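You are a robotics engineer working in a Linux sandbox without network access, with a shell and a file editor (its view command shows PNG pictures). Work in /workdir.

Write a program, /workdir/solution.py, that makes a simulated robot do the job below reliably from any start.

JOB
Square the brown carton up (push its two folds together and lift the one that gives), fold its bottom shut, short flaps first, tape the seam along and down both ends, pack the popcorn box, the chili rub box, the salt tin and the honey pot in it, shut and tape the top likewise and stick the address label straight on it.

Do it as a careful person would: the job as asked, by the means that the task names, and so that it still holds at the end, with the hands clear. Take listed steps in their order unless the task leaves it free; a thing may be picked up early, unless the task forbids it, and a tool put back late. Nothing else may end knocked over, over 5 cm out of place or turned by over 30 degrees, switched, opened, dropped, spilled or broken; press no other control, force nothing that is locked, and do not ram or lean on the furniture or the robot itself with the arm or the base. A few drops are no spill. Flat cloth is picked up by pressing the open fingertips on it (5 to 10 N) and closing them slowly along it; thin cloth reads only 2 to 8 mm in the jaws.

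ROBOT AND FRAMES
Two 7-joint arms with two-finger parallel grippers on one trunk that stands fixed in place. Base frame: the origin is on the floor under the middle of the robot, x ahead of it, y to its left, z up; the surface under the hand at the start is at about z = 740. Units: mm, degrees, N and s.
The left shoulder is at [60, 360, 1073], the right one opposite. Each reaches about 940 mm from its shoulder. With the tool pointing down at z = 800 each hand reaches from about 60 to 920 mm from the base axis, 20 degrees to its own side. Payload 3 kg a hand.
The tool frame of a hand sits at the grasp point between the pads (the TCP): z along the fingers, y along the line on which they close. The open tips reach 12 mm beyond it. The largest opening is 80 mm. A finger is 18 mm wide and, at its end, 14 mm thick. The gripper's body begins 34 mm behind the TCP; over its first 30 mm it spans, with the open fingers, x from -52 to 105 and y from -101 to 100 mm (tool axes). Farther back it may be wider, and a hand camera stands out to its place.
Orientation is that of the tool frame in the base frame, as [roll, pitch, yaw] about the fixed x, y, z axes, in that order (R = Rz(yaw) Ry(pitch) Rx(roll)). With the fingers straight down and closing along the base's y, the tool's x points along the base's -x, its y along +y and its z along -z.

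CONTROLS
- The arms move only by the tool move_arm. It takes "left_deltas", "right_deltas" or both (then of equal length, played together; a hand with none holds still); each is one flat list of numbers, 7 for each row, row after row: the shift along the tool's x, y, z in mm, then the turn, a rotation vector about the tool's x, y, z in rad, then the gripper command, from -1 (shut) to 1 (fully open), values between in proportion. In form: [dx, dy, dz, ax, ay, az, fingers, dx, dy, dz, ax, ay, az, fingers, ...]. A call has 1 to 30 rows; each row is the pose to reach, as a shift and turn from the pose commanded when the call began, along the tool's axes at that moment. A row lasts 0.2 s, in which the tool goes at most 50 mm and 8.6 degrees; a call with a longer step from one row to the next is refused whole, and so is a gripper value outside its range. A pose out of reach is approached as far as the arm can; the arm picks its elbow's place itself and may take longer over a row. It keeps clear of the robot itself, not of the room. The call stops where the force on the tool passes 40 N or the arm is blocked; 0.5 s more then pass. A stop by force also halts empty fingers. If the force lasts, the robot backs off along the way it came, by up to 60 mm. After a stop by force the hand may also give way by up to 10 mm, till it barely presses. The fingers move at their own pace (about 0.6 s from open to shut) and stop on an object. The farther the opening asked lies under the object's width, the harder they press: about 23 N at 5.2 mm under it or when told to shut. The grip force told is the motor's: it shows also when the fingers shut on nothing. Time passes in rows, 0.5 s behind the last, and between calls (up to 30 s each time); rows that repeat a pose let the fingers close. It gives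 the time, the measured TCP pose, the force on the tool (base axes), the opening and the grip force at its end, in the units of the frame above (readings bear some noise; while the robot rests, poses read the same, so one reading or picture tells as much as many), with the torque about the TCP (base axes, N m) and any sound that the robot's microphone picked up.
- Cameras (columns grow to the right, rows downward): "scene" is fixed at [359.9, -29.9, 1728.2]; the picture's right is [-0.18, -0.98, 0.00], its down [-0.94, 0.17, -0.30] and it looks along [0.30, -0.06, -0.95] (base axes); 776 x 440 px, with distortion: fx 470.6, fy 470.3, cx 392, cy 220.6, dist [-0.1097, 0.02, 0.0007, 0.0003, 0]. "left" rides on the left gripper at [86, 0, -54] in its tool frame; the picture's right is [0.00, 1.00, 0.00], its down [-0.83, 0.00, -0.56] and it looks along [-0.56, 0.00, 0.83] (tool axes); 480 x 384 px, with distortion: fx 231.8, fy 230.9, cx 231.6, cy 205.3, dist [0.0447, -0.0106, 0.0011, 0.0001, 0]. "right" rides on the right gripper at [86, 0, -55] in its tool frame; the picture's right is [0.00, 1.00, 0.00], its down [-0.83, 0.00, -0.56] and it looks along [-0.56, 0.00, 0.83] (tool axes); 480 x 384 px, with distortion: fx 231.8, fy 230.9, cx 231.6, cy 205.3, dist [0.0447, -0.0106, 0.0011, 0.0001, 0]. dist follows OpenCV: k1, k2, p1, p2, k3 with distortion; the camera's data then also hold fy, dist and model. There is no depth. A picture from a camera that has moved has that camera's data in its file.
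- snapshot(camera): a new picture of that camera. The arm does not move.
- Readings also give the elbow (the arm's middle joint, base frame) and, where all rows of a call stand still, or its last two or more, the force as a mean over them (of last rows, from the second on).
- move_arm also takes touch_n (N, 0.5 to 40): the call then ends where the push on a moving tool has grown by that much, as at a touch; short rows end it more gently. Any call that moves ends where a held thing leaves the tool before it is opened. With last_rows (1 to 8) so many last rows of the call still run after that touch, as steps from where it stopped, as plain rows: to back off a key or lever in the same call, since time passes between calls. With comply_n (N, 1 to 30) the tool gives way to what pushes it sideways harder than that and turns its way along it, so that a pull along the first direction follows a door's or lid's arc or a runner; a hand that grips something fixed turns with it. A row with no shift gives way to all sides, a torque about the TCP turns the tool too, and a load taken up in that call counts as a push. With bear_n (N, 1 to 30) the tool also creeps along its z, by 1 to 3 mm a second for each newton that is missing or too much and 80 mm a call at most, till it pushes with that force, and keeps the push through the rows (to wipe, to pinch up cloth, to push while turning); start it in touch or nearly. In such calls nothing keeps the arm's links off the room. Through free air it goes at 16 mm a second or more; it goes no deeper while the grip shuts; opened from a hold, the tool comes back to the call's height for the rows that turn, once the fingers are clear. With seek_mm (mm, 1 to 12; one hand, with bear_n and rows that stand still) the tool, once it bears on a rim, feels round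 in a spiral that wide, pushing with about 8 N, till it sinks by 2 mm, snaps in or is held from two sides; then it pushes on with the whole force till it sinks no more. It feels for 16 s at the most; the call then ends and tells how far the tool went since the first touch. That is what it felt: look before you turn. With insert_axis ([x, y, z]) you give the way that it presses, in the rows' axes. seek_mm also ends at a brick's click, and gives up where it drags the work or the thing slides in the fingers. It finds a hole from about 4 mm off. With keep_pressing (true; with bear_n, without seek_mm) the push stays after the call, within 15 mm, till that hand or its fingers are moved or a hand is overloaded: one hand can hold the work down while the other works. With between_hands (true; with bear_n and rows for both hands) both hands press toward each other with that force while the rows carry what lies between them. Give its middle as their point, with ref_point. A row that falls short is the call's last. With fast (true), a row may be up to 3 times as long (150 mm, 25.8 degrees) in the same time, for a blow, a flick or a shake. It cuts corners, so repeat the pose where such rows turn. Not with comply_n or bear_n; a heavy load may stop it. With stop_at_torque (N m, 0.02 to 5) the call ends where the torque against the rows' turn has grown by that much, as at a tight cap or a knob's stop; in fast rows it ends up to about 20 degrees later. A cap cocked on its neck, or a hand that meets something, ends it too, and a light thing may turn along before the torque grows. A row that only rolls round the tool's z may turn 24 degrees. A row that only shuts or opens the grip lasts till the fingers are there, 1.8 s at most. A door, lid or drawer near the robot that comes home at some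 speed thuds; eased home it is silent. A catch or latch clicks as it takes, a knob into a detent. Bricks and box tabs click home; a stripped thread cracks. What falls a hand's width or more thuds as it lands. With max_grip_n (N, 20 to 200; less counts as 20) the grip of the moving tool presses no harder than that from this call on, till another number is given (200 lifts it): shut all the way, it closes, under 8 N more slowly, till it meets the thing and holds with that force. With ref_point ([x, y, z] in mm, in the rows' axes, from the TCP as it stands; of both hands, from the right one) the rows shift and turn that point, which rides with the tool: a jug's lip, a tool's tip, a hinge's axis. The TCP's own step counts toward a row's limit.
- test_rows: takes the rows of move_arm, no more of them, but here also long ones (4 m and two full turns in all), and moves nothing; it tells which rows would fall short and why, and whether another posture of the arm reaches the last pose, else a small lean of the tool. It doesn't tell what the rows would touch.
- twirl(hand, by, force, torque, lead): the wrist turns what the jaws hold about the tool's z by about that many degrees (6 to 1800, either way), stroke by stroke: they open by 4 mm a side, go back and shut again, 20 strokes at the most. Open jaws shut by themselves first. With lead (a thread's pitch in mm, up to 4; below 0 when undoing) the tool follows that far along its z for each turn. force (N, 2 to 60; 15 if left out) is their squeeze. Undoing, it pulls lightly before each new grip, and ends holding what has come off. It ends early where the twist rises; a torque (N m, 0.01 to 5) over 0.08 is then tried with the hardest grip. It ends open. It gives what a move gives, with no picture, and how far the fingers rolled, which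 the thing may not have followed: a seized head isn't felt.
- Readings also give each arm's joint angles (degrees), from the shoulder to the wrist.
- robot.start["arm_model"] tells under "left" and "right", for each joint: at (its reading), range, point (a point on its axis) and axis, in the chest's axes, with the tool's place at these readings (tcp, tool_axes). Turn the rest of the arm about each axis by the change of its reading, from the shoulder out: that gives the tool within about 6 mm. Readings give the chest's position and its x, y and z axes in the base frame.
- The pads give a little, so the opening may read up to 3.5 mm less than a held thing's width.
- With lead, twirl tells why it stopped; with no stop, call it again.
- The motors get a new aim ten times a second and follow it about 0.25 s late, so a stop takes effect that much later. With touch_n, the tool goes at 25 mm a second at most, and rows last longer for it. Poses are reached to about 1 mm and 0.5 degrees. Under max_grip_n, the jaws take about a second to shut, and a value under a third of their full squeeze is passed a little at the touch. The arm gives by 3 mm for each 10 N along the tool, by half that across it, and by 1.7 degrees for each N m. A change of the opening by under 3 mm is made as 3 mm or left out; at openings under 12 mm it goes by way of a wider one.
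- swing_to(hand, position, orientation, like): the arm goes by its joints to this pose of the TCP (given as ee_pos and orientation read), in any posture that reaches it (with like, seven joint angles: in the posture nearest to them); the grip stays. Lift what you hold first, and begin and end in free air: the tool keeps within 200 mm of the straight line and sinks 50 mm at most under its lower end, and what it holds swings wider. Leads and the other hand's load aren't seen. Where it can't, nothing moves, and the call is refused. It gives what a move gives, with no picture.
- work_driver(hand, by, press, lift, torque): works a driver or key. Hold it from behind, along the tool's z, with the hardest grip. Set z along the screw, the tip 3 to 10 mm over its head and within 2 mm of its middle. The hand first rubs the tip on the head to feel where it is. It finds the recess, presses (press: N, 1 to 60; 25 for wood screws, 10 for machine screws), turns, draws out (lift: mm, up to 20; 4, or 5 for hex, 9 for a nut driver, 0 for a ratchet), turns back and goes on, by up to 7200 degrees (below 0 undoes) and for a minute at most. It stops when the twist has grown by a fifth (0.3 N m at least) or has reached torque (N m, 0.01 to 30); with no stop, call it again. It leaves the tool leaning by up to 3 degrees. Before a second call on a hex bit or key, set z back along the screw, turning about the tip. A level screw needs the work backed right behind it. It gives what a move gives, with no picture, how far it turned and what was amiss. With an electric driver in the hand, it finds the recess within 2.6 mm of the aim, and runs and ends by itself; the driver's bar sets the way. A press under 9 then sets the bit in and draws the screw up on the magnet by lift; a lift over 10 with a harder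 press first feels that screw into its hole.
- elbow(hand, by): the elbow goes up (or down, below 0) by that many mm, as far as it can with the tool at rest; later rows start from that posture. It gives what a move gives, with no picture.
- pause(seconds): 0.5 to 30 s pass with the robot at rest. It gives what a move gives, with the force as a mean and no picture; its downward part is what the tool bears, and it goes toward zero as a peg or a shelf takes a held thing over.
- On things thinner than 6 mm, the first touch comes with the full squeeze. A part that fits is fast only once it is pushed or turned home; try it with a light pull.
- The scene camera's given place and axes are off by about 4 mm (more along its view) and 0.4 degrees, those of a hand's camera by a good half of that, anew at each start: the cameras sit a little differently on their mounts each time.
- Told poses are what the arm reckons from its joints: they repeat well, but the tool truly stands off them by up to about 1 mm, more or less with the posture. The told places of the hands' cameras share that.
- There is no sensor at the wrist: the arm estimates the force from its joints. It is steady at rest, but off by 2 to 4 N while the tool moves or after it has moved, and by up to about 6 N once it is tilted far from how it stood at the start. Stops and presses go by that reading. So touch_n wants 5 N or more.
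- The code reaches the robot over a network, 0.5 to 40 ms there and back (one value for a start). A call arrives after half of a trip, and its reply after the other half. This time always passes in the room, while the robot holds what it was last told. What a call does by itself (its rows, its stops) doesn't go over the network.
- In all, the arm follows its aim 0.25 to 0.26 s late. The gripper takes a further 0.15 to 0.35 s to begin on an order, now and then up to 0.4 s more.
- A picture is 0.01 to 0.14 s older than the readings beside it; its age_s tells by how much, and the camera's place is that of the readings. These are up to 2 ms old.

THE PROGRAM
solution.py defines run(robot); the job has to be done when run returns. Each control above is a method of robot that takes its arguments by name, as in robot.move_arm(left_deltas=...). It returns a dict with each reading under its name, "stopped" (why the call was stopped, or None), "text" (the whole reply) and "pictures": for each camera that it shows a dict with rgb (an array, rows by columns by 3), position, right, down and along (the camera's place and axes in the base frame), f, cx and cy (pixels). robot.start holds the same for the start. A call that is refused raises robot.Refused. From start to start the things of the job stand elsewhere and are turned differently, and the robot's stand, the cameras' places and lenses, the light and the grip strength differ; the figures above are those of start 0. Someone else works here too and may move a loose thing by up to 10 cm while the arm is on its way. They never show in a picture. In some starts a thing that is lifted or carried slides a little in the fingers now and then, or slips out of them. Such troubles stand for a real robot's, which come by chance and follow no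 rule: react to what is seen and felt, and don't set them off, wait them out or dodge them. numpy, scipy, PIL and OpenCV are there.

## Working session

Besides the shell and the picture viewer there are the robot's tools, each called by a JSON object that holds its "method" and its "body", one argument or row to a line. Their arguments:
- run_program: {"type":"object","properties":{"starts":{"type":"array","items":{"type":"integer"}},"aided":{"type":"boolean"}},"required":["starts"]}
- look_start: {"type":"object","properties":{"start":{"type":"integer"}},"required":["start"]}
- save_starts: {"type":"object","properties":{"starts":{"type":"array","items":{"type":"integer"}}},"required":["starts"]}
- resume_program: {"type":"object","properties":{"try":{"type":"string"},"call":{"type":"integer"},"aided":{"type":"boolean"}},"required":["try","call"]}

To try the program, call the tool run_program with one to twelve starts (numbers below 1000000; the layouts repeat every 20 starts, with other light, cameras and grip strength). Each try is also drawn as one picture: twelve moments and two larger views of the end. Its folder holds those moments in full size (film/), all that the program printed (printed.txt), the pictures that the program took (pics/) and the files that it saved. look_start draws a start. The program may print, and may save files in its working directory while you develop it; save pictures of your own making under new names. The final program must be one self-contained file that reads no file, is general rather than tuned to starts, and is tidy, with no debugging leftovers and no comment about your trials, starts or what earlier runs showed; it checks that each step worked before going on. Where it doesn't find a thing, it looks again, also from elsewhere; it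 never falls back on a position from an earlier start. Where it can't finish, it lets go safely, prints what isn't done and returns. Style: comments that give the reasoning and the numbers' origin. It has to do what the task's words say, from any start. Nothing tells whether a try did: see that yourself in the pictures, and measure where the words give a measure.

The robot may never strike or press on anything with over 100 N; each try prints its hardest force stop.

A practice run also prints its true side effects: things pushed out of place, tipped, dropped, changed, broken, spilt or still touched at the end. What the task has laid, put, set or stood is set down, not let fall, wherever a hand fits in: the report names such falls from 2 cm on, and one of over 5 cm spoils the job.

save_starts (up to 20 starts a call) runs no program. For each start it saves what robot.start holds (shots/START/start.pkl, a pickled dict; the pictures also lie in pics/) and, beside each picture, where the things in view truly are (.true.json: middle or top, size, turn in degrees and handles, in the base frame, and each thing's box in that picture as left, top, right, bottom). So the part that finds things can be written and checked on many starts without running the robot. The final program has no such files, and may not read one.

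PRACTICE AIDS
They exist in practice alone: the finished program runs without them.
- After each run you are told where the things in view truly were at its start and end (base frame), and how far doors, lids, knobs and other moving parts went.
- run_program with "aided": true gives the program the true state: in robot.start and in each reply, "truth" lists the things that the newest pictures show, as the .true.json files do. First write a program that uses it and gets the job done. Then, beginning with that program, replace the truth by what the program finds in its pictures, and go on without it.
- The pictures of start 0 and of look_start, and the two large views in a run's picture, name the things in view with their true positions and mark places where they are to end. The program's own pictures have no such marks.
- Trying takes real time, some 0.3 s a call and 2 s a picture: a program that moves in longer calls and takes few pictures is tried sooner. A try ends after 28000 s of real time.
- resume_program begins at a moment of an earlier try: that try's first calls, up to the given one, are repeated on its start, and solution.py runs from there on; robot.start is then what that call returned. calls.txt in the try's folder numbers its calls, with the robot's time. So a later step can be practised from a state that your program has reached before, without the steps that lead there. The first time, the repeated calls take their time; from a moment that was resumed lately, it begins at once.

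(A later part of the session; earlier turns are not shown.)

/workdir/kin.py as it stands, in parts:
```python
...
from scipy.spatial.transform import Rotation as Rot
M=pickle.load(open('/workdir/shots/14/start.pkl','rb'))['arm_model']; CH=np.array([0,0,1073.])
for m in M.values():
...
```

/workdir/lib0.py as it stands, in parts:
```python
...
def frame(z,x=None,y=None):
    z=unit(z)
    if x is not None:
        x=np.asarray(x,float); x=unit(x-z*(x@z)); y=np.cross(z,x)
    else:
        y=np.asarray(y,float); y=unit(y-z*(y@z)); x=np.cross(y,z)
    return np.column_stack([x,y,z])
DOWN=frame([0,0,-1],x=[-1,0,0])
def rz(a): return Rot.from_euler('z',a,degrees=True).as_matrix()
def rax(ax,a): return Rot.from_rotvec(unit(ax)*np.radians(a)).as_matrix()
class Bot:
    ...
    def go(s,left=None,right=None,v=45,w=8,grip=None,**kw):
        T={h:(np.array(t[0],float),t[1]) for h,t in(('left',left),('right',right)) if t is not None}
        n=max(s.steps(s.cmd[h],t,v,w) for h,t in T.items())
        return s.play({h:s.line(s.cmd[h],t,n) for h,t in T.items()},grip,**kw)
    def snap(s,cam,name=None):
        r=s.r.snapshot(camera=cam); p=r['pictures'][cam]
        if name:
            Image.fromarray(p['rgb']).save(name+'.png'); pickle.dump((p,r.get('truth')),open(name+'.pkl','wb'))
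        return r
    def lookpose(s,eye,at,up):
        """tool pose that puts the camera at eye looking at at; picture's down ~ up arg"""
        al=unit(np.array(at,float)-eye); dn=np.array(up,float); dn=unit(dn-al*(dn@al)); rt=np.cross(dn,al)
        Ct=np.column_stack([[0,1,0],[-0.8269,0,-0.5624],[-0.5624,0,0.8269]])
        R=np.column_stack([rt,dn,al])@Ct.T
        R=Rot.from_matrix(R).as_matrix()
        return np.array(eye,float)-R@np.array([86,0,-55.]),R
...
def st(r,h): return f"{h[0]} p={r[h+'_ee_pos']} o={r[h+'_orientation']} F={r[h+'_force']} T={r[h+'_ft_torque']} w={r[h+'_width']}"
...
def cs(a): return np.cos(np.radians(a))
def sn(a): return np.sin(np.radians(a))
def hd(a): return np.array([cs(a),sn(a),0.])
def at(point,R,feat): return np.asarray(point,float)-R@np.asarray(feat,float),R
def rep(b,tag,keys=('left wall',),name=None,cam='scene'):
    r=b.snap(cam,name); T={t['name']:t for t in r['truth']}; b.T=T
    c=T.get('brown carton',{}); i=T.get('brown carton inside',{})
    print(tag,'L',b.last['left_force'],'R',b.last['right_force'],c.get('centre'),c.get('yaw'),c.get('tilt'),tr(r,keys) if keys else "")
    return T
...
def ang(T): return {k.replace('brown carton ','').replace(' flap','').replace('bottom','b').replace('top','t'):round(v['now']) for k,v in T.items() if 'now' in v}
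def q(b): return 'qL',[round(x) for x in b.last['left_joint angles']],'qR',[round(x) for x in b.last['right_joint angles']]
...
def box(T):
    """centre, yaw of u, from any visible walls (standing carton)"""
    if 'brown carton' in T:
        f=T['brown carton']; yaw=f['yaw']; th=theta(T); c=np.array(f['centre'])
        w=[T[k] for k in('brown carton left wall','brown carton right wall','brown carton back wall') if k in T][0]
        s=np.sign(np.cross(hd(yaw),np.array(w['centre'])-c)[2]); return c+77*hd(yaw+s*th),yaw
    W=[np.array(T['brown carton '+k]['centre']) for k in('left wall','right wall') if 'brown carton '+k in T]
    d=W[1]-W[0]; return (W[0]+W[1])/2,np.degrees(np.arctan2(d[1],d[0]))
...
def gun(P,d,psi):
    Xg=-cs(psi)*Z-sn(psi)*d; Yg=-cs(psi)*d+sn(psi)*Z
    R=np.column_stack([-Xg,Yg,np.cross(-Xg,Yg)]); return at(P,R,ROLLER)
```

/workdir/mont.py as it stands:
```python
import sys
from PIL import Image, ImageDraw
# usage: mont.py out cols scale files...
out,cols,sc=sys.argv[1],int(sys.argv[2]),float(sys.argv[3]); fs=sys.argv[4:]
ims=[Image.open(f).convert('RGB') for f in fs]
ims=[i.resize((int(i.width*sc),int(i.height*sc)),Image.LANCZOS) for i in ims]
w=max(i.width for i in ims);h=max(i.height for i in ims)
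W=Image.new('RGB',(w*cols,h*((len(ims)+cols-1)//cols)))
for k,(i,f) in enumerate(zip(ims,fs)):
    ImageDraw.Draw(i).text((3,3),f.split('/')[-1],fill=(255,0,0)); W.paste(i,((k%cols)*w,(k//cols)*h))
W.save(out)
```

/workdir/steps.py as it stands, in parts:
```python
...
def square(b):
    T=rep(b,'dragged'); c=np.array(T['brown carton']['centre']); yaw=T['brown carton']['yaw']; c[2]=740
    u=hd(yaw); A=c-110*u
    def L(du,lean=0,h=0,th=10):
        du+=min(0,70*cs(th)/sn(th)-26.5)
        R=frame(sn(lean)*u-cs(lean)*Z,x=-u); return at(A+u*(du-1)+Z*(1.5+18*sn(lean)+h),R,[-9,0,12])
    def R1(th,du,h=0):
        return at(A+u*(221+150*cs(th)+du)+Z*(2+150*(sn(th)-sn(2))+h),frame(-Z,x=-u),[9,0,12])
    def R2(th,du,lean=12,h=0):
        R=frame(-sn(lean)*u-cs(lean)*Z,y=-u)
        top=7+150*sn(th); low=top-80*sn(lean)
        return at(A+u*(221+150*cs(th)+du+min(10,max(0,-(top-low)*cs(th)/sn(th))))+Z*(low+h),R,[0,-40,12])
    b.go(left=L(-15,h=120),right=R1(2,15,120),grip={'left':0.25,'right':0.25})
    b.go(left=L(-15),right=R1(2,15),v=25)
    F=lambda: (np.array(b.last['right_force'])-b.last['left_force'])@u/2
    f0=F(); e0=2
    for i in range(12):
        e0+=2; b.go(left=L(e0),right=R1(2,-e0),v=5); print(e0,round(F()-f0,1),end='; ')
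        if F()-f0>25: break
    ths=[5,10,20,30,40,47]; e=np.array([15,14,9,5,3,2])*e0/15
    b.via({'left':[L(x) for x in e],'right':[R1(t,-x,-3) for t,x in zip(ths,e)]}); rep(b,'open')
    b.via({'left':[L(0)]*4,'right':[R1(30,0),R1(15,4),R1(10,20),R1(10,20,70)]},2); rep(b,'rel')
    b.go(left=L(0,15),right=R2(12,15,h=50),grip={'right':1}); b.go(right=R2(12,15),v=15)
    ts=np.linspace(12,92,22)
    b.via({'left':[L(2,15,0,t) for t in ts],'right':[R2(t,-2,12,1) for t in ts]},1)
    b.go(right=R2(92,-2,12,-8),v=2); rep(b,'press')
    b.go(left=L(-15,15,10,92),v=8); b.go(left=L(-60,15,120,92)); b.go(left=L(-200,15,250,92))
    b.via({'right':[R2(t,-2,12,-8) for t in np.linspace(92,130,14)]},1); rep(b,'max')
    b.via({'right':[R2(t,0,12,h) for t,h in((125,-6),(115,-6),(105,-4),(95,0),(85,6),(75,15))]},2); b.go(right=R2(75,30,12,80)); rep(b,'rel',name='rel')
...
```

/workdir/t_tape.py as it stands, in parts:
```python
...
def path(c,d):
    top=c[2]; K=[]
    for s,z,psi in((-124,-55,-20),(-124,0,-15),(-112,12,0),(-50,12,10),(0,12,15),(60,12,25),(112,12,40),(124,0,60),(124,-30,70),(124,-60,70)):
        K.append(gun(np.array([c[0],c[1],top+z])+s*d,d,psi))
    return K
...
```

```bash
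cd /workdir; cat > solution.py <<'E'
import sys; sys.path.insert(0,'/workdir')
from steps import *
def run(robot):
    b=Bot(robot); b.last=robot.pause(seconds=0.5); b.g={'left':1,'right':-1}
    c=np.array([619.5,-191,924.]); d=-X; n=Y
    G=lambda s,z,psi: gun(c+d*s+Z*z,d,psi)
    def pr(t): print(t,'R',b.last['right_force'],b.last['right_ft_torque'],b.last['right_width'],'L',b.last['left_force'][0])
    b.via({'right':[G(*a) for a in((80,10,10),(100,11,10),(112,12,15),(122,12,15),(132,6,30),(134,-5,55),(128,-10,62))]},3)
    for a in((122,-10,62),(120,-10,62),(118,-10,62),(118,-35,62),(118,-58,62),(119,-58,50),(120,-58,42),(121,-58,36),(123,-58,30),(123,-63,30),(140,-63,30),(180,-40,30)): b.go(right=G(*a),v=4,w=3); pr(a)
    rep(b,'end',('front b','back b'),name='s1'); print(q(b))
    b.go(right=G(200,60,30)); p,R=b.cmd['left']; b.go(left=(p+Z*100,R)); b.go(left=b.lookpose(np.array([400,-30,930.]),[480,-190,890],[-1,0,-1])); b.snap('left','l0');b.snap('scene','s2')
E
```

```text
(no output)
```

{"method": "resume_program", "body": {
  "try": "038_start14",
  "call": 226,
  "aided": true
}}

```text
start 14: the program ran to its end; ended at 344 s after 20 calls; force stops 1, the hardest at 49 N; side effects: parcel back is still touched; parcel gun is still touched; picture: runs/040_start14/film.png
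truly, at the start (base frame, mm): brown carton middle [629.0, -185.0, 742.0], turned -90.0 degrees; popcorn box middle [700.0, 32.0, 771.0], turned -90.0 degrees; brown carton inside top [581.0, -185.0, 818.0], turned -90.0 degrees; chili rub box middle [700.0, 138.0, 768.0], turned -90.0 degrees; salt tin middle [796.0, 35.0, 772.0], turned -90.0 degrees; honey pot middle [796.0, 135.0, 775.0], turned -90.0 degrees; address label middle [537.0, 60.0, 815.0], turned -90.0 degrees; brown carton back wall middle [629.0, -335.0, 751.0], turned to 178.0 degrees (shut 90.0, open 0.0); brown carton back bottom flap middle [537.0, -335.0, 751.0], turned to 0.0 degrees (shut 90.0, open 0.0); brown carton back top flap middle [720.0, -335.0, 751.0], turned to 0.0 degrees (shut 90.0, open 0.0); brown carton front bottom flap middle [537.0, -185.0, 742.0], turned to 0.0 degrees (shut 90.0, open 0.0); label feeder middle [563.0, 60.0, 777.0], turned -90.0 degrees; brown carton left bottom flap middle [541.0, -150.0, 748.0], turned to 0.0 degrees (shut 90.0, open 0.0); brown carton left wall middle [629.0, -150.0, 748.0], turned to 2.0 degrees (shut 90.0, open 0.0); brown carton front top flap middle [720.0, -185.0, 742.0], turned to 0.0 degrees (shut 90.0, open 0.0); red tape gun middle [659.0, -559.0, 769.0], turned 0.0 degrees
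truly, at the end (base frame, mm): brown carton middle [601.0, -277.0, 869.0], turned -5.0 degrees; popcorn box middle [700.0, 32.0, 771.0], turned -90.0 degrees; brown carton inside top [607.0, -201.0, 916.0], turned -5.0 degrees; chili rub box middle [700.0, 138.0, 768.0], turned -90.0 degrees; salt tin middle [796.0, 35.0, 772.0], turned -90.0 degrees; honey pot middle [796.0, 135.0, 775.0], turned -90.0 degrees; red tape gun middle [391.0, -193.0, 1128.0], turned -1.0 degrees; brown carton left bottom flap middle [535.0, -195.0, 918.0], turned to 90.0 degrees (shut 90.0, open 0.0); brown carton back bottom flap middle [613.0, -162.0, 922.0], turned to 90.3 degrees (shut 90.0, open 0.0); brown carton left wall middle [497.0, -192.0, 869.0], turned to 89.0 degrees (shut 90.0, open 0.0); brown carton back wall middle [616.0, -124.0, 869.0], turned to 91.0 degrees (shut 90.0, open 0.0); brown carton front bottom flap middle [604.0, -239.0, 922.0], turned to 90.3 degrees (shut 90.0, open 0.0); brown carton right bottom flap middle [682.0, -206.0, 918.0], turned to 90.0 degrees (shut 90.0, open 0.0); brown carton left top flap middle [497.0, -192.0, 782.0], turned to -0.0 degrees (shut 90.0, open 0.0); brown carton back top flap middle [616.0, -124.0, 778.0], turned to -0.7 degrees (shut 90.0, open 0.0); brown carton right wall middle [720.0, -210.0, 869.0], turned to 89.0 degrees (shut 90.0, open 0.0)
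truly, parts that move: brown carton back wall turns from 90 (shut) to 0 (open) degrees: 178 at the start, 91 to 178 on the way, 91 at the end; brown carton back bottom flap turns from 90 (shut) to 0 (open) degrees: 0 at the start, 0 to 90.3 on the way, 90.3 at the end; brown carton back top flap turns from 90 (shut) to 0 (open) degrees: 0 at the start, -1.1 to 1.5 on the way, -0.7 at the end; brown carton front bottom flap turns from 90 (shut) to 0 (open) degrees: 0 at the start, 0 to 90.4 on the way, 90.3 at the end; brown carton left bottom flap turns from 90 (shut) to 0 (open) degrees: 0 at the start, 0 to 90.4 on the way, 90 at the end; brown carton left wall turns from 90 (shut) to 0 (open) degrees: 2 at the start, 2 to 89 on the way, 89 at the end; brown carton front top flap turns from 90 (shut) to 0 (open) degrees: 0 at the start, 0 to 0 on the way, 0 at the end; brown carton right bottom flap turns from 90 (shut) to 0 (open) degrees: 90.4 at the start, 90 to 90.4 on the way, 90 at the end
(122, -10, 62) R [-0.8, 0.6, -4.9] [-0.28, 0.63, -0.46] 21.9 L -4.5
(120, -10, 62) R [-1.2, 1.7, -4.5] [-0.28, 0.79, -0.26] 21.9 L -4.4
(118, -10, 62) R [-4.5, 0.1, -4.7] [-0.21, 0.98, -0.35] 21.9 L -3.9
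(118, -35, 62) R [-4.2, 1.0, -2.2] [-0.33, 0.91, -0.33] 21.9 L -3.5
(118, -58, 62) R [-1.9, 0.3, -4.3] [-0.13, 0.78, -0.26] 21.9 L -3.7
(119, -58, 50) R [-2.7, -1.1, -6.3] [-0.04, 0.77, -0.49] 21.9 L -3.6
(120, -58, 42) R [-1.5, -0.4, -4.2] [-0.2, 0.66, -0.47] 21.9 L -3.5
(121, -58, 36) R [-8.7, -0.5, -0.3] [-0.2, 0.91, -0.61] 21.9 L -0.7
(123, -58, 30) R [-14.1, -0.3, 4.5] [-0.12, 1.18, -0.69] 22.1 L 1.6
(123, -63, 30) R [-15.5, -1.0, 10.9] [-0.17, 1.07, -0.29] 22.1 L 3.5
(140, -63, 30) R [1.3, -0.7, -5.0] [0.05, 0.26, -0.23] 22.1 L 1.9
(180, -40, 30) R [2.2, 0.0, -6.1] [-0.03, 0.42, -0.14] 22.1 L 1.3
end L [1.3, -2.7, 22.2] R [2.2, 0.0, -6.1] [623.0, -268.0, 869.0] 1.0 90 C back bottom flap:90.3; C front bottom flap:90.3
('qL', [27, 36, 13, 93, 28, 35, -74], 'qR', [-25, -18, 17, 163, 85, 99, 4])
STOP stopped in row 10 (left hand): the force on the tool passed its limit at 49 N (the readings are from after the stop); the commanded pose is now the me
```

```bash
cd /workdir; python3 mont.py v/m2.png 2 1 runs/040_start14/{s1,s2,l0}.png; tail -22 runs/040_start14/calls.txt
```

```text
225 309.1 s snapshot
226 312.2 s move_arm
227 313.2 s pause
228 318.3 s move_arm
229 319.2 s move_arm
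230 320.0 s move_arm
231 320.7 s move_arm
232 322.6 s move_arm
233 324.4 s move_arm
234 326.9 s move_arm
235 328.9 s move_arm
236 330.4 s move_arm
237 332.0 s move_arm
238 332.9 s move_arm
239 334.5 s move_arm
240 337.4 s move_arm
241 337.4 s snapshot
242 338.8 s move_arm
243 339.9 s move_arm
244 343.8 s move_arm
245 343.8 s snapshot
246 344.0 s snapshot
```

View /workdir/v/m2.png

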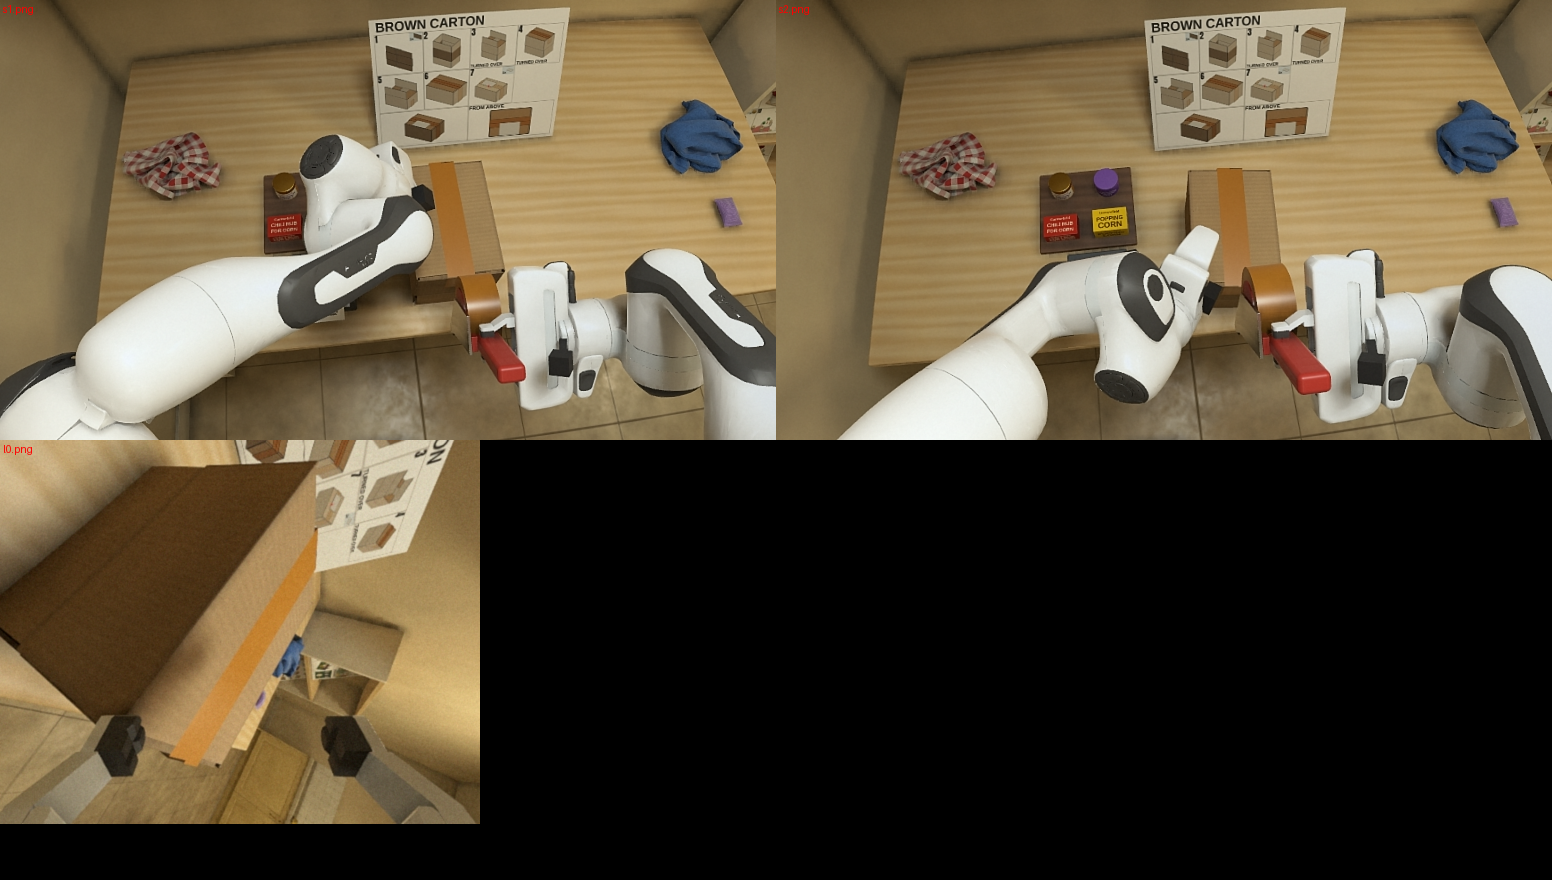

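```bash
cd /workdir; cat > solution.py <<'E'
import sys; sys.path.insert(0,'/workdir')
from steps import *
def run(robot):
    b=Bot(robot); b.last=robot.pause(seconds=0.5); b.g={'left':1,'right':-1}
    c=np.array([619.5,-191,924.]); d=-X; n=Y
    G=lambda s,z,psi: gun(c+d*s+Z*z,d,psi)
    def L(s,h,lean=20): return at(c+d*s+Z*h,frame(-Z*cs(lean)-d*sn(lean),x=d),[9,0,12])
    b.go(right=G(170,60,10)); b.snap('left','l0'); b.go(right=(np.array([520,-500,1150.]),G(0,0,0)[1])); p,R=b.cmd['left']; b.go(left=(p+Z*100,R)); b.go(left=L(150,100)); b.go(left=L(150,30)); b.snap('left','l1');b.snap('scene','s2')
    b.go(left=L(150,120)); b.go(right=([520,-560,1100],DOWN)); b.go(right=([600,-720,800],DOWN)); b.go(right=([600,-720,769],DOWN),v=8); b.grip('right',1,4); b.go(right=([620,-700,900],DOWN));b.snap('right','r0')
    b.go(right=([620,-450,1050],DOWN)); R=frame(-Z*cs(10)+Y*sn(10),x=X-Y); b.go(right=([740,-260,980],R)); b.snap('right','r1'); print(q(b)); rep(b,'e')
E
```

```text
(no output)
```

{"method": "resume_program", "body": {
  "try": "040_start14",
  "call": 241,
  "aided": true
}}

```text
start 14: the program ran to its end; ended at 368 s after 20 calls; force stops 0; side effects: none; picture: runs/041_start14/film.png
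truly, at the start (base frame, mm): brown carton middle [629.0, -185.0, 742.0], turned -90.0 degrees; popcorn box middle [700.0, 32.0, 771.0], turned -90.0 degrees; brown carton inside top [581.0, -185.0, 818.0], turned -90.0 degrees; chili rub box middle [700.0, 138.0, 768.0], turned -90.0 degrees; salt tin middle [796.0, 35.0, 772.0], turned -90.0 degrees; honey pot middle [796.0, 135.0, 775.0], turned -90.0 degrees; address label middle [537.0, 60.0, 815.0], turned -90.0 degrees; brown carton back wall middle [629.0, -335.0, 751.0], turned to 178.0 degrees (shut 90.0, open 0.0); brown carton back bottom flap middle [537.0, -335.0, 751.0], turned to 0.0 degrees (shut 90.0, open 0.0); brown carton back top flap middle [720.0, -335.0, 751.0], turned to 0.0 degrees (shut 90.0, open 0.0); brown carton front bottom flap middle [537.0, -185.0, 742.0], turned to 0.0 degrees (shut 90.0, open 0.0); label feeder middle [563.0, 60.0, 777.0], turned -90.0 degrees; brown carton left bottom flap middle [541.0, -150.0, 748.0], turned to 0.0 degrees (shut 90.0, open 0.0); brown carton left wall middle [629.0, -150.0, 748.0], turned to 2.0 degrees (shut 90.0, open 0.0); brown carton front top flap middle [720.0, -185.0, 742.0], turned to 0.0 degrees (shut 90.0, open 0.0); red tape gun middle [659.0, -559.0, 769.0], turned 0.0 degrees
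truly, at the end (base frame, mm): brown carton middle [622.0, -267.0, 869.0], turned 1.0 degrees; popcorn box middle [700.0, 32.0, 771.0], turned -90.0 degrees; brown carton inside top [621.0, -190.0, 916.0], turned 1.0 degrees; chili rub box middle [700.0, 138.0, 768.0], turned -90.0 degrees; salt tin middle [796.0, 35.0, 772.0], turned -90.0 degrees; honey pot middle [796.0, 135.0, 775.0], turned -90.0 degrees; address label middle [537.0, 60.0, 815.0], turned -90.0 degrees; brown carton right bottom flap middle [696.0, -189.0, 918.0], turned to 90.0 degrees (shut 90.0, open 0.0); brown carton right wall middle [734.0, -189.0, 869.0], turned to 89.0 degrees (shut 90.0, open 0.0); brown carton front bottom flap middle [621.0, -229.0, 922.0], turned to 90.3 degrees (shut 90.0, open 0.0); brown carton left bottom flap middle [548.0, -192.0, 918.0], turned to 90.0 degrees (shut 90.0, open 0.0); brown carton back bottom flap middle [623.0, -152.0, 922.0], turned to 90.3 degrees (shut 90.0, open 0.0); brown carton left wall middle [510.0, -192.0, 869.0], turned to 89.0 degrees (shut 90.0, open 0.0); brown carton right top flap middle [734.0, -189.0, 782.0], turned to -0.0 degrees (shut 90.0, open 0.0); brown carton back wall middle [622.0, -113.0, 869.0], turned to 91.0 degrees (shut 90.0, open 0.0); brown carton front top flap middle [622.0, -267.0, 778.0], turned to 0.3 degrees (shut 90.0, open 0.0)
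truly, parts that move: brown carton back wall turns from 90 (shut) to 0 (open) degrees: 178 at the start, 91 to 178 on the way, 91 at the end; brown carton back bottom flap turns from 90 (shut) to 0 (open) degrees: 0 at the start, 0 to 90.3 on the way, 90.3 at the end; brown carton back top flap turns from 90 (shut) to 0 (open) degrees: 0 at the start, -0.1 to 1.5 on the way, 1.5 at the end; brown carton front bottom flap turns from 90 (shut) to 0 (open) degrees: 0 at the start, 0 to 90.4 on the way, 90.3 at the end; brown carton left bottom flap turns from 90 (shut) to 0 (open) degrees: 0 at the start, 0 to 90.4 on the way, 90 at the end; brown carton left wall turns from 90 (shut) to 0 (open) degrees: 2 at the start, 2 to 89 on the way, 89 at the end; brown carton front top flap turns from 90 (shut) to 0 (open) degrees: 0 at the start, 0 to 0.3 on the way, 0.3 at the end; brown carton right bottom flap turns from 90 (shut) to 0 (open) degrees: 90.4 at the start, 90 to 90.4 on the way, 90 at the end
('qL', [76, 21, -22, 99, -11, 50, 62], 'qR', [-20, 32, 32, 92, -7, 58, -124])
e L [-0.3, -0.8, 0.2] R [-0.9, -1.6, 0.8] [622.0, -267.0, 869.0] 1.0 90 C left wall:89.0
```

```bash
cd /workdir; python3 mont.py v/m2.png 2 1 runs/041_start14/{l0,l1,r0,r1}.png; tail -3 runs/041_start14/calls.txt
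```

```text
259 367.4 s move_arm
260 367.4 s snapshot
261 367.5 s snapshot
```

View /workdir/v/m2.png

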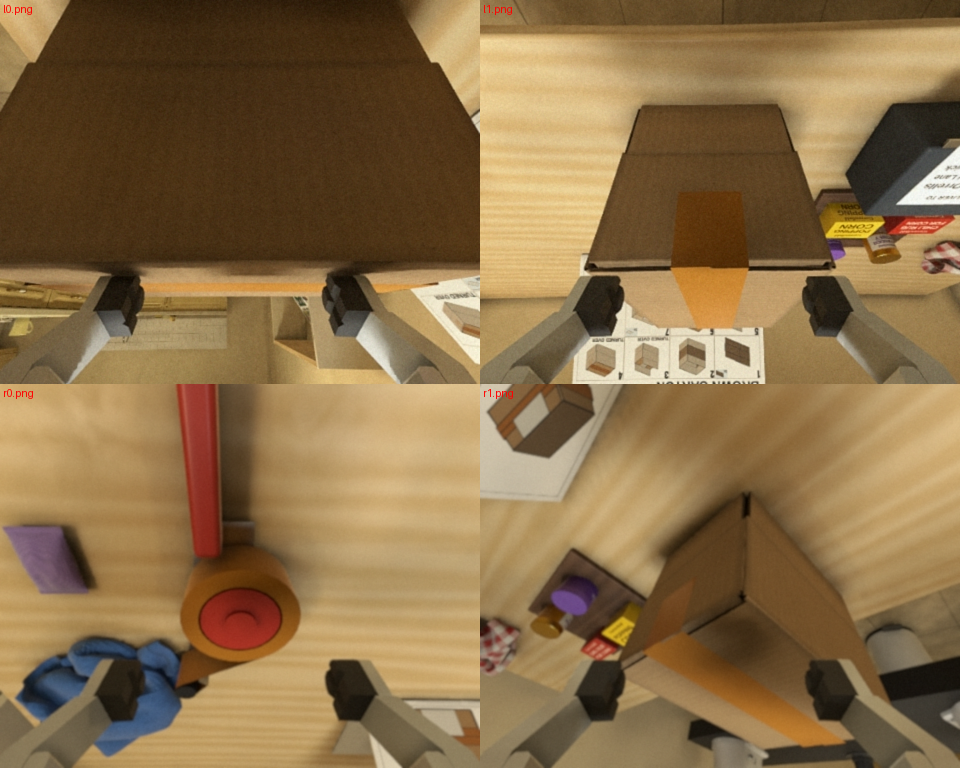

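```bash
cd /workdir
cat >> lib0.py <<'E'
def flip_poses(c,n,half,cams,lean,turn,sgn=1,zc=0):
    """hands on the walls c+-n*half; cams[h]=+1: camera down at start"""
    out={}; Q=rax(n,sgn*turn)
    for h,s in(('left',1),('right',-1)):
        o=s*n; R=frame(-o*sn(lean)-Z*cs(lean),x=cams[h]*(o*cs(lean)-Z*sn(lean))); e=-9*cams[h]*np.sign(cs(lean)+1e-9)
        out[h]=at(c+o*half+Q@(Z*(zc+9*np.sign(cs(lean)+1e-9))),Q@R,[e,0,12])
    return out
E
cat > t1.py <<'E'
from lib0 import *; import kin
c=np.array([620,-240,869.]); 
for cams,sgn in(({'left':1,'right':-1},1),({'left':1,'right':-1},-1),({'left':1,'right':1},1),({'left':1,'right':1},-1)):
    K=[flip_poses(c+Z*z,Y,76,cams,l,t,sgn) for z,l,t in((0,45,0),(90,55,0),(110,90,0),(110,90,60),(110,90,120),(110,90,180),(40,135,180),(-74,135,180))]
    print(cams,sgn)
    for h in('left','right'):
        q0={'left':[21,27,15,104,48,36,-93],'right':[-42,15,39,121,38,56,-118 if cams['right']>0 else 62]}[h]
        print(h,*kin.sim(h,[k[h] for k in K],q0),sep='\n   ')
E
python3 t1.py | cut -c1-70 | paste - - - 
```

```text
{'left': 1, 'right': -1} 1	left	   m55 e0 q4>93 [23, 44, 20, 93, 54, 28, -101]
   m59 e0 q4>95 [16, 37, 27, 96, 63, 32, -107]	   m50 e0 q4>96 [-2, 49, 44, 96, 93, 48, -145]	   m49 e0 q4>96 [-4, 50, 45, 96, 92, 47, -85]
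   m48 e0 q4>96 [-5, 51, 47, 96, 91, 46, -25]	   m48 e0 q4>96 [-5, 51, 48, 96, 90, 45, 35]	   m35 e0 q4>94 [22, 40, 21, 94, 51, 30, 84]
   m39 e0 q4>89 [23, 53, 21, 89, 56, 24, 73]	right	   m53 e0 q4>120 [-42, 29, 36, 120, 38, 50, 53]
   m55 e0 q4>118 [-48, 22, 39, 118, 45, 65, 53]	   m57 e0 q4>112 [-55, 39, 42, 112, 58, 84, 43]	   m18 e0 q4>112 [-48, 36, 33, 112, 63, 88, 101]
   m0 e127 q4>110 [-2, 33, -19, 110, 81, 109, 119]	   m0 e333 q4>110 [15, 38, -39, 110, 89, 119, 119]	   m0 e338 q4>112 [55, 51, -75, 117, 86, 97, 119]
   m0 e332 q4>114 [46, 58, -62, 114, 93, 93, 119]	{'left': 1, 'right': -1} -1	left
   m55 e0 q4>93 [23, 44, 20, 93, 54, 28, -101]	   m59 e0 q4>95 [16, 37, 27, 96, 63, 32, -107]	   m50 e0 q4>96 [-2, 49, 44, 96, 93, 48, -145]
   m4 e0 q4>96 [-2, 49, 44, 96, 93, 48, -205]	   m0 e151 q4>96 [64, 47, -40, 99, 132, 86, -209]	   m0 e253 q4>102 [101, 99, -86, 114, 164, 89, -209]
   m0 e260 q4>98 [80, 99, -114, 98, 164, 117, -209]	   m0 e305 q4>96 [83, 99, -105, 96, 164, 112, -209]	right
   m53 e0 q4>120 [-42, 29, 36, 120, 38, 50, 53]	   m55 e0 q4>118 [-48, 22, 39, 118, 45, 65, 53]	   m57 e0 q4>112 [-55, 39, 42, 112, 58, 84, 43]
   m57 e0 q4>112 [-60, 42, 48, 113, 55, 81, -15]	   m53 e0 q4>113 [-65, 46, 54, 113, 51, 77, -73]	   m47 e0 q4>113 [-70, 52, 60, 114, 45, 73, -130]
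   m51 e0 q4>115 [-57, 30, 52, 121, 28, 50, -118]	   m53 e0 q4>119 [-50, 45, 44, 119, 23, 39, -122]	{'left': 1, 'right': 1} 1
left	   m55 e0 q4>93 [23, 44, 20, 93, 54, 28, -101]	   m59 e0 q4>95 [16, 37, 27, 96, 63, 32, -107]
   m50 e0 q4>96 [-2, 49, 44, 96, 93, 48, -145]	   m49 e0 q4>96 [-4, 50, 45, 96, 92, 47, -85]	   m48 e0 q4>96 [-5, 51, 47, 96, 91, 46, -25]
   m48 e0 q4>96 [-5, 51, 48, 96, 90, 45, 35]	   m35 e0 q4>94 [22, 40, 21, 94, 51, 30, 84]	   m39 e0 q4>89 [23, 53, 21, 89, 56, 24, 73]
right	   m53 e0 q4>120 [-42, 29, 36, 120, 37, 50, -127]	   m55 e0 q4>118 [-50, 23, 41, 118, 45, 64, -127]
   m57 e0 q4>112 [-57, 40, 44, 112, 57, 83, -137]	   m59 e0 q4>112 [-52, 38, 38, 112, 61, 86, -78]	   m62 e0 q4>112 [-47, 36, 32, 112, 63, 89, -19]
   m62 e0 q4>111 [-43, 34, 28, 111, 65, 91, 40]	   m54 e0 q4>112 [-29, 21, 21, 120, 45, 58, 51]	   m55 e0 q4>117 [-27, 35, 20, 117, 46, 48, 44]
{'left': 1, 'right': 1} -1	left	   m55 e0 q4>93 [23, 44, 20, 93, 54, 28, -101]
   m59 e0 q4>95 [16, 37, 27, 96, 63, 32, -107]	   m50 e0 q4>96 [-2, 49, 44, 96, 93, 48, -145]	   m4 e0 q4>96 [-2, 49, 44, 96, 93, 48, -205]
   m0 e151 q4>96 [64, 47, -40, 99, 132, 86, -209]	   m0 e253 q4>102 [101, 99, -86, 114, 164, 89, -209]	   m0 e260 q4>98 [80, 99, -114, 98, 164, 117, -209]
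   m0 e305 q4>96 [83, 99, -105, 96, 164, 112, -209]	right	   m53 e0 q4>120 [-42, 29, 36, 120, 37, 50, -127]
   m55 e0 q4>118 [-50, 23, 41, 118, 45, 64, -127]	   m57 e0 q4>112 [-57, 40, 44, 112, 57, 83, -137]	   m16 e0 q4>112 [-66, 47, 55, 113, 50, 76, -193]
   m0 e10 q4>113 [-86, 99, 83, 117, -12, 59, -209]	   m0 e176 q4>117 [-93, 99, 88, 122, -41, 56, -209]	   m0 e166 q4>119 [-84, 99, 93, 119, -67, 73, -209]
   m0 e135 q4>116 [-85, 99, 80, 116, -71, 64, -209]		
```

```bash
cd /workdir; cat > solution.py <<'E'
import sys; sys.path.insert(0,'/workdir')
from steps import *
def run(robot):
    b=Bot(robot); b.last=robot.pause(seconds=0.5); b.g={'left':1,'right':1}
    T=rep(b,'s'); c,yaw=box(T); n=hd(yaw+90); cams={'left':1,'right':1}
    P=lambda c,half,l,t=0: flip_poses(c,n,half,cams,l,t)
    b.go(right=(np.array([620,-420,1080.]),rz(-45)@DOWN)); b.go(right=P(c+Z*120,130,45)['right'],left=P(c+Z*150,130,45)['left']); b.go(**P(c,100,45),v=30); print(q(b))
    F=lambda:(np.array(b.last['left_force'])-b.last['right_force'])@n/2
    b.go(**P(c,85,45),v=5); f0=F()
    for half in(80,77,75,73,71,69,67):
        b.go(**P(c,half,45),v=2); print(half,round(F()-f0,1),end='; ')
        if F()-f0>11: break
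    h0=half; H=lambda l: h0+3*(1-abs(sn(2*l)))
    g=np.array([620,-240,869.])
    def run(keys,tag):
        K=[P(c_,H(l),l,t) for c_,l,t in keys]; b.via({h:[k[h] for k in K] for h in cams},1); rep(b,tag+f' F={F()-f0:.1f}',(),name=tag)
    run([(c+(g-c)*k+Z*110*min(1,2*k),45+45*max(0,2*k-1),0) for k in np.linspace(0,1,21)[1:]],'up')
    run([(g+Z*110,90,t) for t in np.linspace(0,90,16)[1:]],'t90')
    run([(g+Z*110,90,t) for t in np.linspace(90,180,16)[1:]],'t180')
    run([(g+Z*(110-70*k),90+45*k,180) for k in np.linspace(0,1,11)[1:]],'lean')
    run([(g+Z*z,135,180) for z in np.linspace(40,-66,6)[1:]],'low')
    for z in(-70,-73,-76): run([(g+Z*z,135,180)],f'z{z}')
    b.go(**P(g-Z*76,100,135,180),v=4); T=rep(b,'rel',name='rel'); print(ang(T),q(b))
E
```

```text
(no output)
```

{"method": "resume_program", "body": {
  "try": "041_start14",
  "call": 261,
  "aided": true
}}

```text
start 14: the program ran to its end; ended at 408 s after 29 calls; force stops 5, the hardest at 58 N; side effects: parcel back bottom is still touched; picture: runs/042_start14/film.png
truly, at the start (base frame, mm): brown carton middle [629.0, -185.0, 742.0], turned -90.0 degrees; popcorn box middle [700.0, 32.0, 771.0], turned -90.0 degrees; brown carton inside top [581.0, -185.0, 818.0], turned -90.0 degrees; chili rub box middle [700.0, 138.0, 768.0], turned -90.0 degrees; salt tin middle [796.0, 35.0, 772.0], turned -90.0 degrees; honey pot middle [796.0, 135.0, 775.0], turned -90.0 degrees; address label middle [537.0, 60.0, 815.0], turned -90.0 degrees; brown carton back wall middle [629.0, -335.0, 751.0], turned to 178.0 degrees (shut 90.0, open 0.0); brown carton back bottom flap middle [537.0, -335.0, 751.0], turned to 0.0 degrees (shut 90.0, open 0.0); brown carton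 back top flap middle [720.0, -335.0, 751.0], turned to 0.0 degrees (shut 90.0, open 0.0); brown carton front bottom flap middle [537.0, -185.0, 742.0], turned to 0.0 degrees (shut 90.0, open 0.0); label feeder middle [563.0, 60.0, 777.0], turned -90.0 degrees; brown carton left bottom flap middle [541.0, -150.0, 748.0], turned to 0.0 degrees (shut 90.0, open 0.0); brown carton left wall middle [629.0, -150.0, 748.0], turned to 2.0 degrees (shut 90.0, open 0.0); brown carton front top flap middle [720.0, -185.0, 742.0], turned to 0.0 degrees (shut 90.0, open 0.0); red tape gun middle [659.0, -559.0, 769.0], turned 0.0 degrees
truly, at the end (base frame, mm): brown carton middle [535.0, -279.0, 869.0], turned 2.0 degrees; brown carton inside top [533.0, -202.0, 916.0], turned 2.0 degrees; chili rub box middle [700.0, 138.0, 768.0], turned -90.0 degrees; honey pot middle [796.0, 135.0, 775.0], turned -90.0 degrees; address label middle [537.0, 60.0, 815.0], turned -90.0 degrees; brown carton right bottom flap middle [608.0, -199.0, 918.0], turned to 90.0 degrees (shut 90.0, open 0.0); brown carton right wall middle [646.0, -199.0, 869.0], turned to 89.0 degrees (shut 90.0, open 0.0); brown carton back bottom flap middle [534.0, -163.0, 922.0], turned to 90.3 degrees (shut 90.0, open 0.0); brown carton back wall middle [533.0, -125.0, 869.0], turned to 91.0 degrees (shut 90.0, open 0.0); brown carton front bottom flap middle [534.0, -241.0, 922.0], turned to 90.2 degrees (shut 90.0, open 0.0); brown carton front top flap middle [535.0, -279.0, 778.0], turned to -0.4 degrees (shut 90.0, open 0.0); brown carton left bottom flap middle [461.0, -205.0, 918.0], turned to 90.0 degrees (shut 90.0, open 0.0); brown carton back top flap middle [533.0, -126.0, 778.0], turned to 1.1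 degrees (shut 90.0, open 0.0); brown carton left wall middle [422.0, -205.0, 869.0], turned to 89.0 degrees (shut 90.0, open 0.0); brown carton left top flap middle [422.0, -205.0, 782.0], turned to -0.0 degrees (shut 90.0, open 0.0); label feeder middle [563.0, 60.0, 777.0], turned -90.0 degrees
truly, parts that move: brown carton back wall turns from 90 (shut) to 0 (open) degrees: 178 at the start, 91 to 178 on the way, 91 at the end; brown carton back bottom flap turns from 90 (shut) to 0 (open) degrees: 0 at the start, 0 to 90.3 on the way, 90.3 at the end; brown carton back top flap turns from 90 (shut) to 0 (open) degrees: 0 at the start, 0 to 1.5 on the way, 1.1 at the end; brown carton front bottom flap turns from 90 (shut) to 0 (open) degrees: 0 at the start, 0 to 90.3 on the way, 90.2 at the end; brown carton left bottom flap turns from 90 (shut) to 0 (open) degrees: 0 at the start, 0 to 90 on the way, 90 at the end; brown carton left wall turns from 90 (shut) to 0 (open) degrees: 2 at the start, 2 to 89 on the way, 89 at the end; brown carton front top flap turns from 90 (shut) to 0 (open) degrees: 0 at the start, -0.4 to 0 on the way, -0.4 at the end; brown carton right bottom flap turns from 90 (shut) to 0 (open) degrees: 90 at the start, 89.9 to 90 on the way, 90 at the end
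s L [0.2, -1.1, 0.0] R [-2.4, -0.2, 1.1] None None None C left wall:89.0
STOP right hand out of reach, approached as far as the arm can: row 16 (row 16: joint 2, 7 at its end (1 is at the shoulder); short by 11.0 mm and 10.0 deg
('qL', [16, 38, 20, 102, 60, 30, -110], 'qR', [-78, 83, 78, 119, -45, 53, -71])
80 -0.8; 77 3.3; 75 5.2; 73 9.2; 71 13.3; up F=-1.5 L [2.7, -2.9, -1.1] R [1.3, -0.7, -0.8] [621.0, -278.0, 869.0] 1.0 90 
t90 F=-2.3 L [6.0, -2.6, 16.6] R [1.4, 1.1, -1.7] [580.0, -279.0, 869.0] 1.0 90 
t180 F=-1.8 L [2.8, -3.1, -1.6] R [1.1, -0.2, -2.0] [535.0, -280.0, 869.0] 2.0 90 
lean F=-1.5 L [-0.1, -3.3, 27.3] R [0.7, -1.0, -1.8] [535.0, -280.0, 869.0] 2.0 90 
STOP stopped in row 2 (left hand): the force on the tool passed its limit at 58 N (the readings are from after the stop); the commanded pose is now the mea
low F=-1.2 L [4.1, -2.8, 0.5] R [0.3, -1.2, -1.0] [535.0, -280.0, 869.0] 2.0 90 
STOP stopped in row 2 (left hand): the force on the tool passed its limit at 43 N (the readings are from after the stop); the commanded pose is now the mea
z-70 F=-1.1 L [2.2, -2.9, 1.6] R [-0.2, -1.6, -1.2] [535.0, -280.0, 869.0] 2.0 90 
STOP stopped in row 2 (left hand): the force on the tool passed its limit at 50 N (the readings are from after the stop); the commanded pose is now the mea
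z-73 F=-1.7 L [2.9, -3.6, 4.1] R [0.2, -1.0, -3.3] [535.0, -280.0, 869.0] 2.0 90 
STOP stopped in row 2 (left hand): the force on the tool passed its limit at 41 N (the readings are from after the stop); the commanded pose is now the mea
z-76 F=-2.1 L [2.4, -4.4, 1.0] R [-0.6, -1.0, -2.5] [535.0, -280.0, 869.0] 2.0 90 
STOP stopped in row 8 (left hand): the force on the tool passed its limit at 46 N (the readings are from after the stop); the commanded pose is now the mea
rel L [1.7, -2.9, 3.7] R [0.8, 0.0, -1.0] [535.0, -279.0, 869.0] 2.0 90 C left wall:89.0
{'right b': 90, 'right wall': 89, 'back b': 90, 'back wall': 91, 'front b': 90, 'left b': 90, 'back t': 1, 'left wall': 89, 'left t': 0} ('qL', [22, 41, 20, 91, 55, 34, 84], 'qR', [-49, 35, 43, 120, 30, 46, 56])
```

View /workdir/runs/042_start14/film.png

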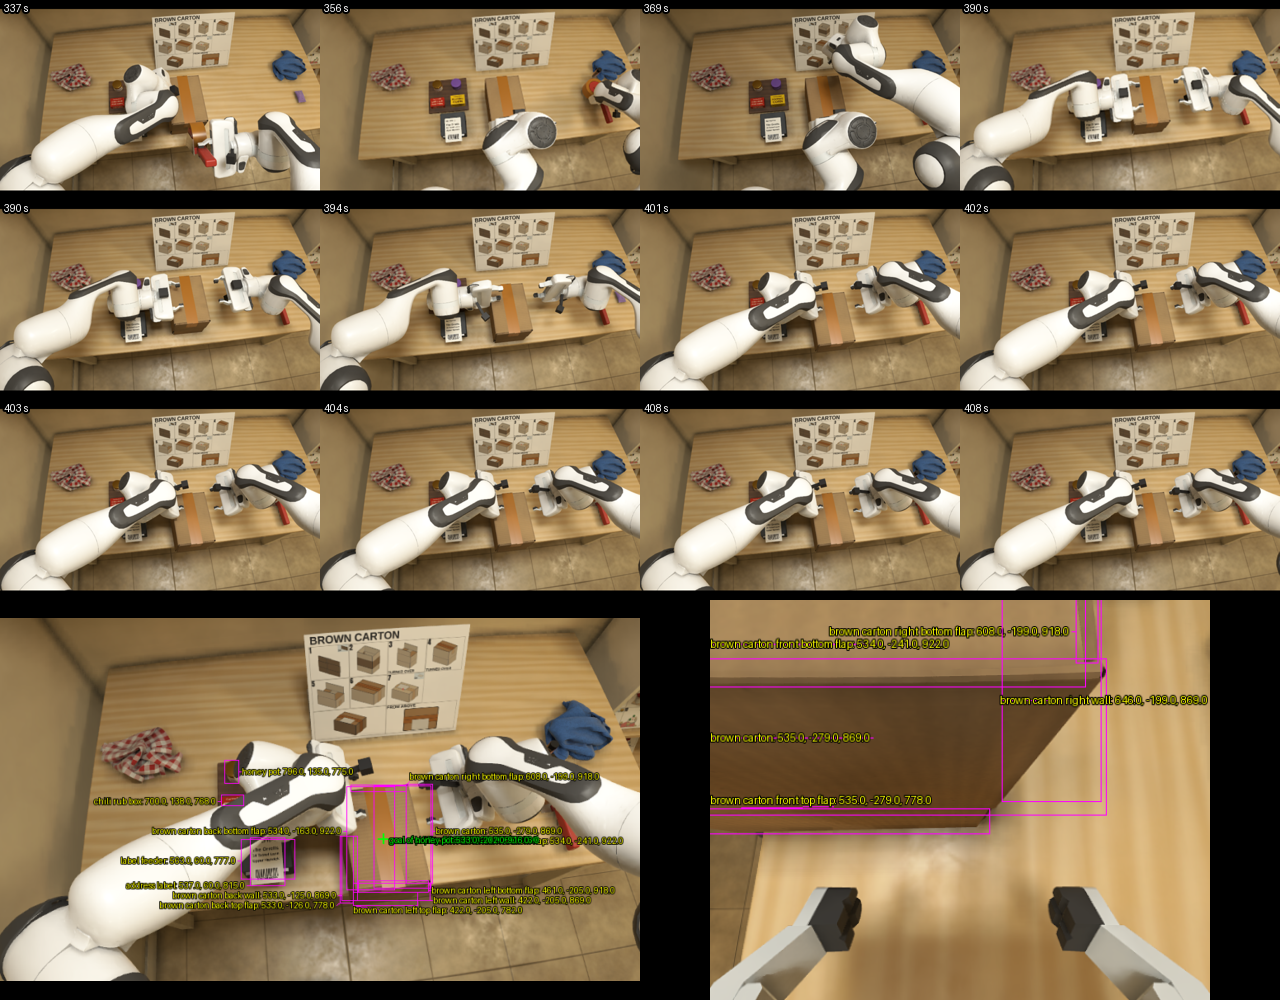

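```bash
cd /workdir; tail -30 runs/042_start14/calls.txt | head -18
```

```text
261 367.5 s snapshot
262 368.6 s pause
263 368.6 s snapshot
264 372.6 s move_arm
265 377.3 s move_arm
266 379.1 s move_arm
267 380.4 s move_arm
268 381.6 s move_arm
269 382.5 s move_arm
270 383.2 s move_arm
271 384.2 s move_arm
272 385.1 s move_arm
273 390.4 s move_arm
274 390.5 s snapshot
275 394.2 s move_arm
276 394.3 s snapshot
277 398.0 s move_arm
278 398.1 s snapshot
```

```bash
cd /workdir; cat > solution.py <<'E'
import sys; sys.path.insert(0,'/workdir')
from steps import *
def run(robot):
    b=Bot(robot); b.last=robot.pause(seconds=0.5); b.g={'left':1,'right':1}
    T=rep(b,'s'); c,yaw=box(T); n=hd(yaw+90); cams={'left':1,'right':1}; print(c,yaw)
    P=lambda c,half,l,t=0: flip_poses(c,n,half,cams,l,t)
    print(b.cmd['left'][0],P(c,71,45)['left'][0],b.cmd['right'][0],P(c,71,45)['right'][0])
    for z in(0,2,5,10,20,30):
        b.go(**P(c+Z*z,71,45),v=3); rep(b,z,('back wall',),name=f'z{z}',cam='right'); print(st(b.last,'left'),st(b.last,'right'))
E
```

```text
(no output)
```

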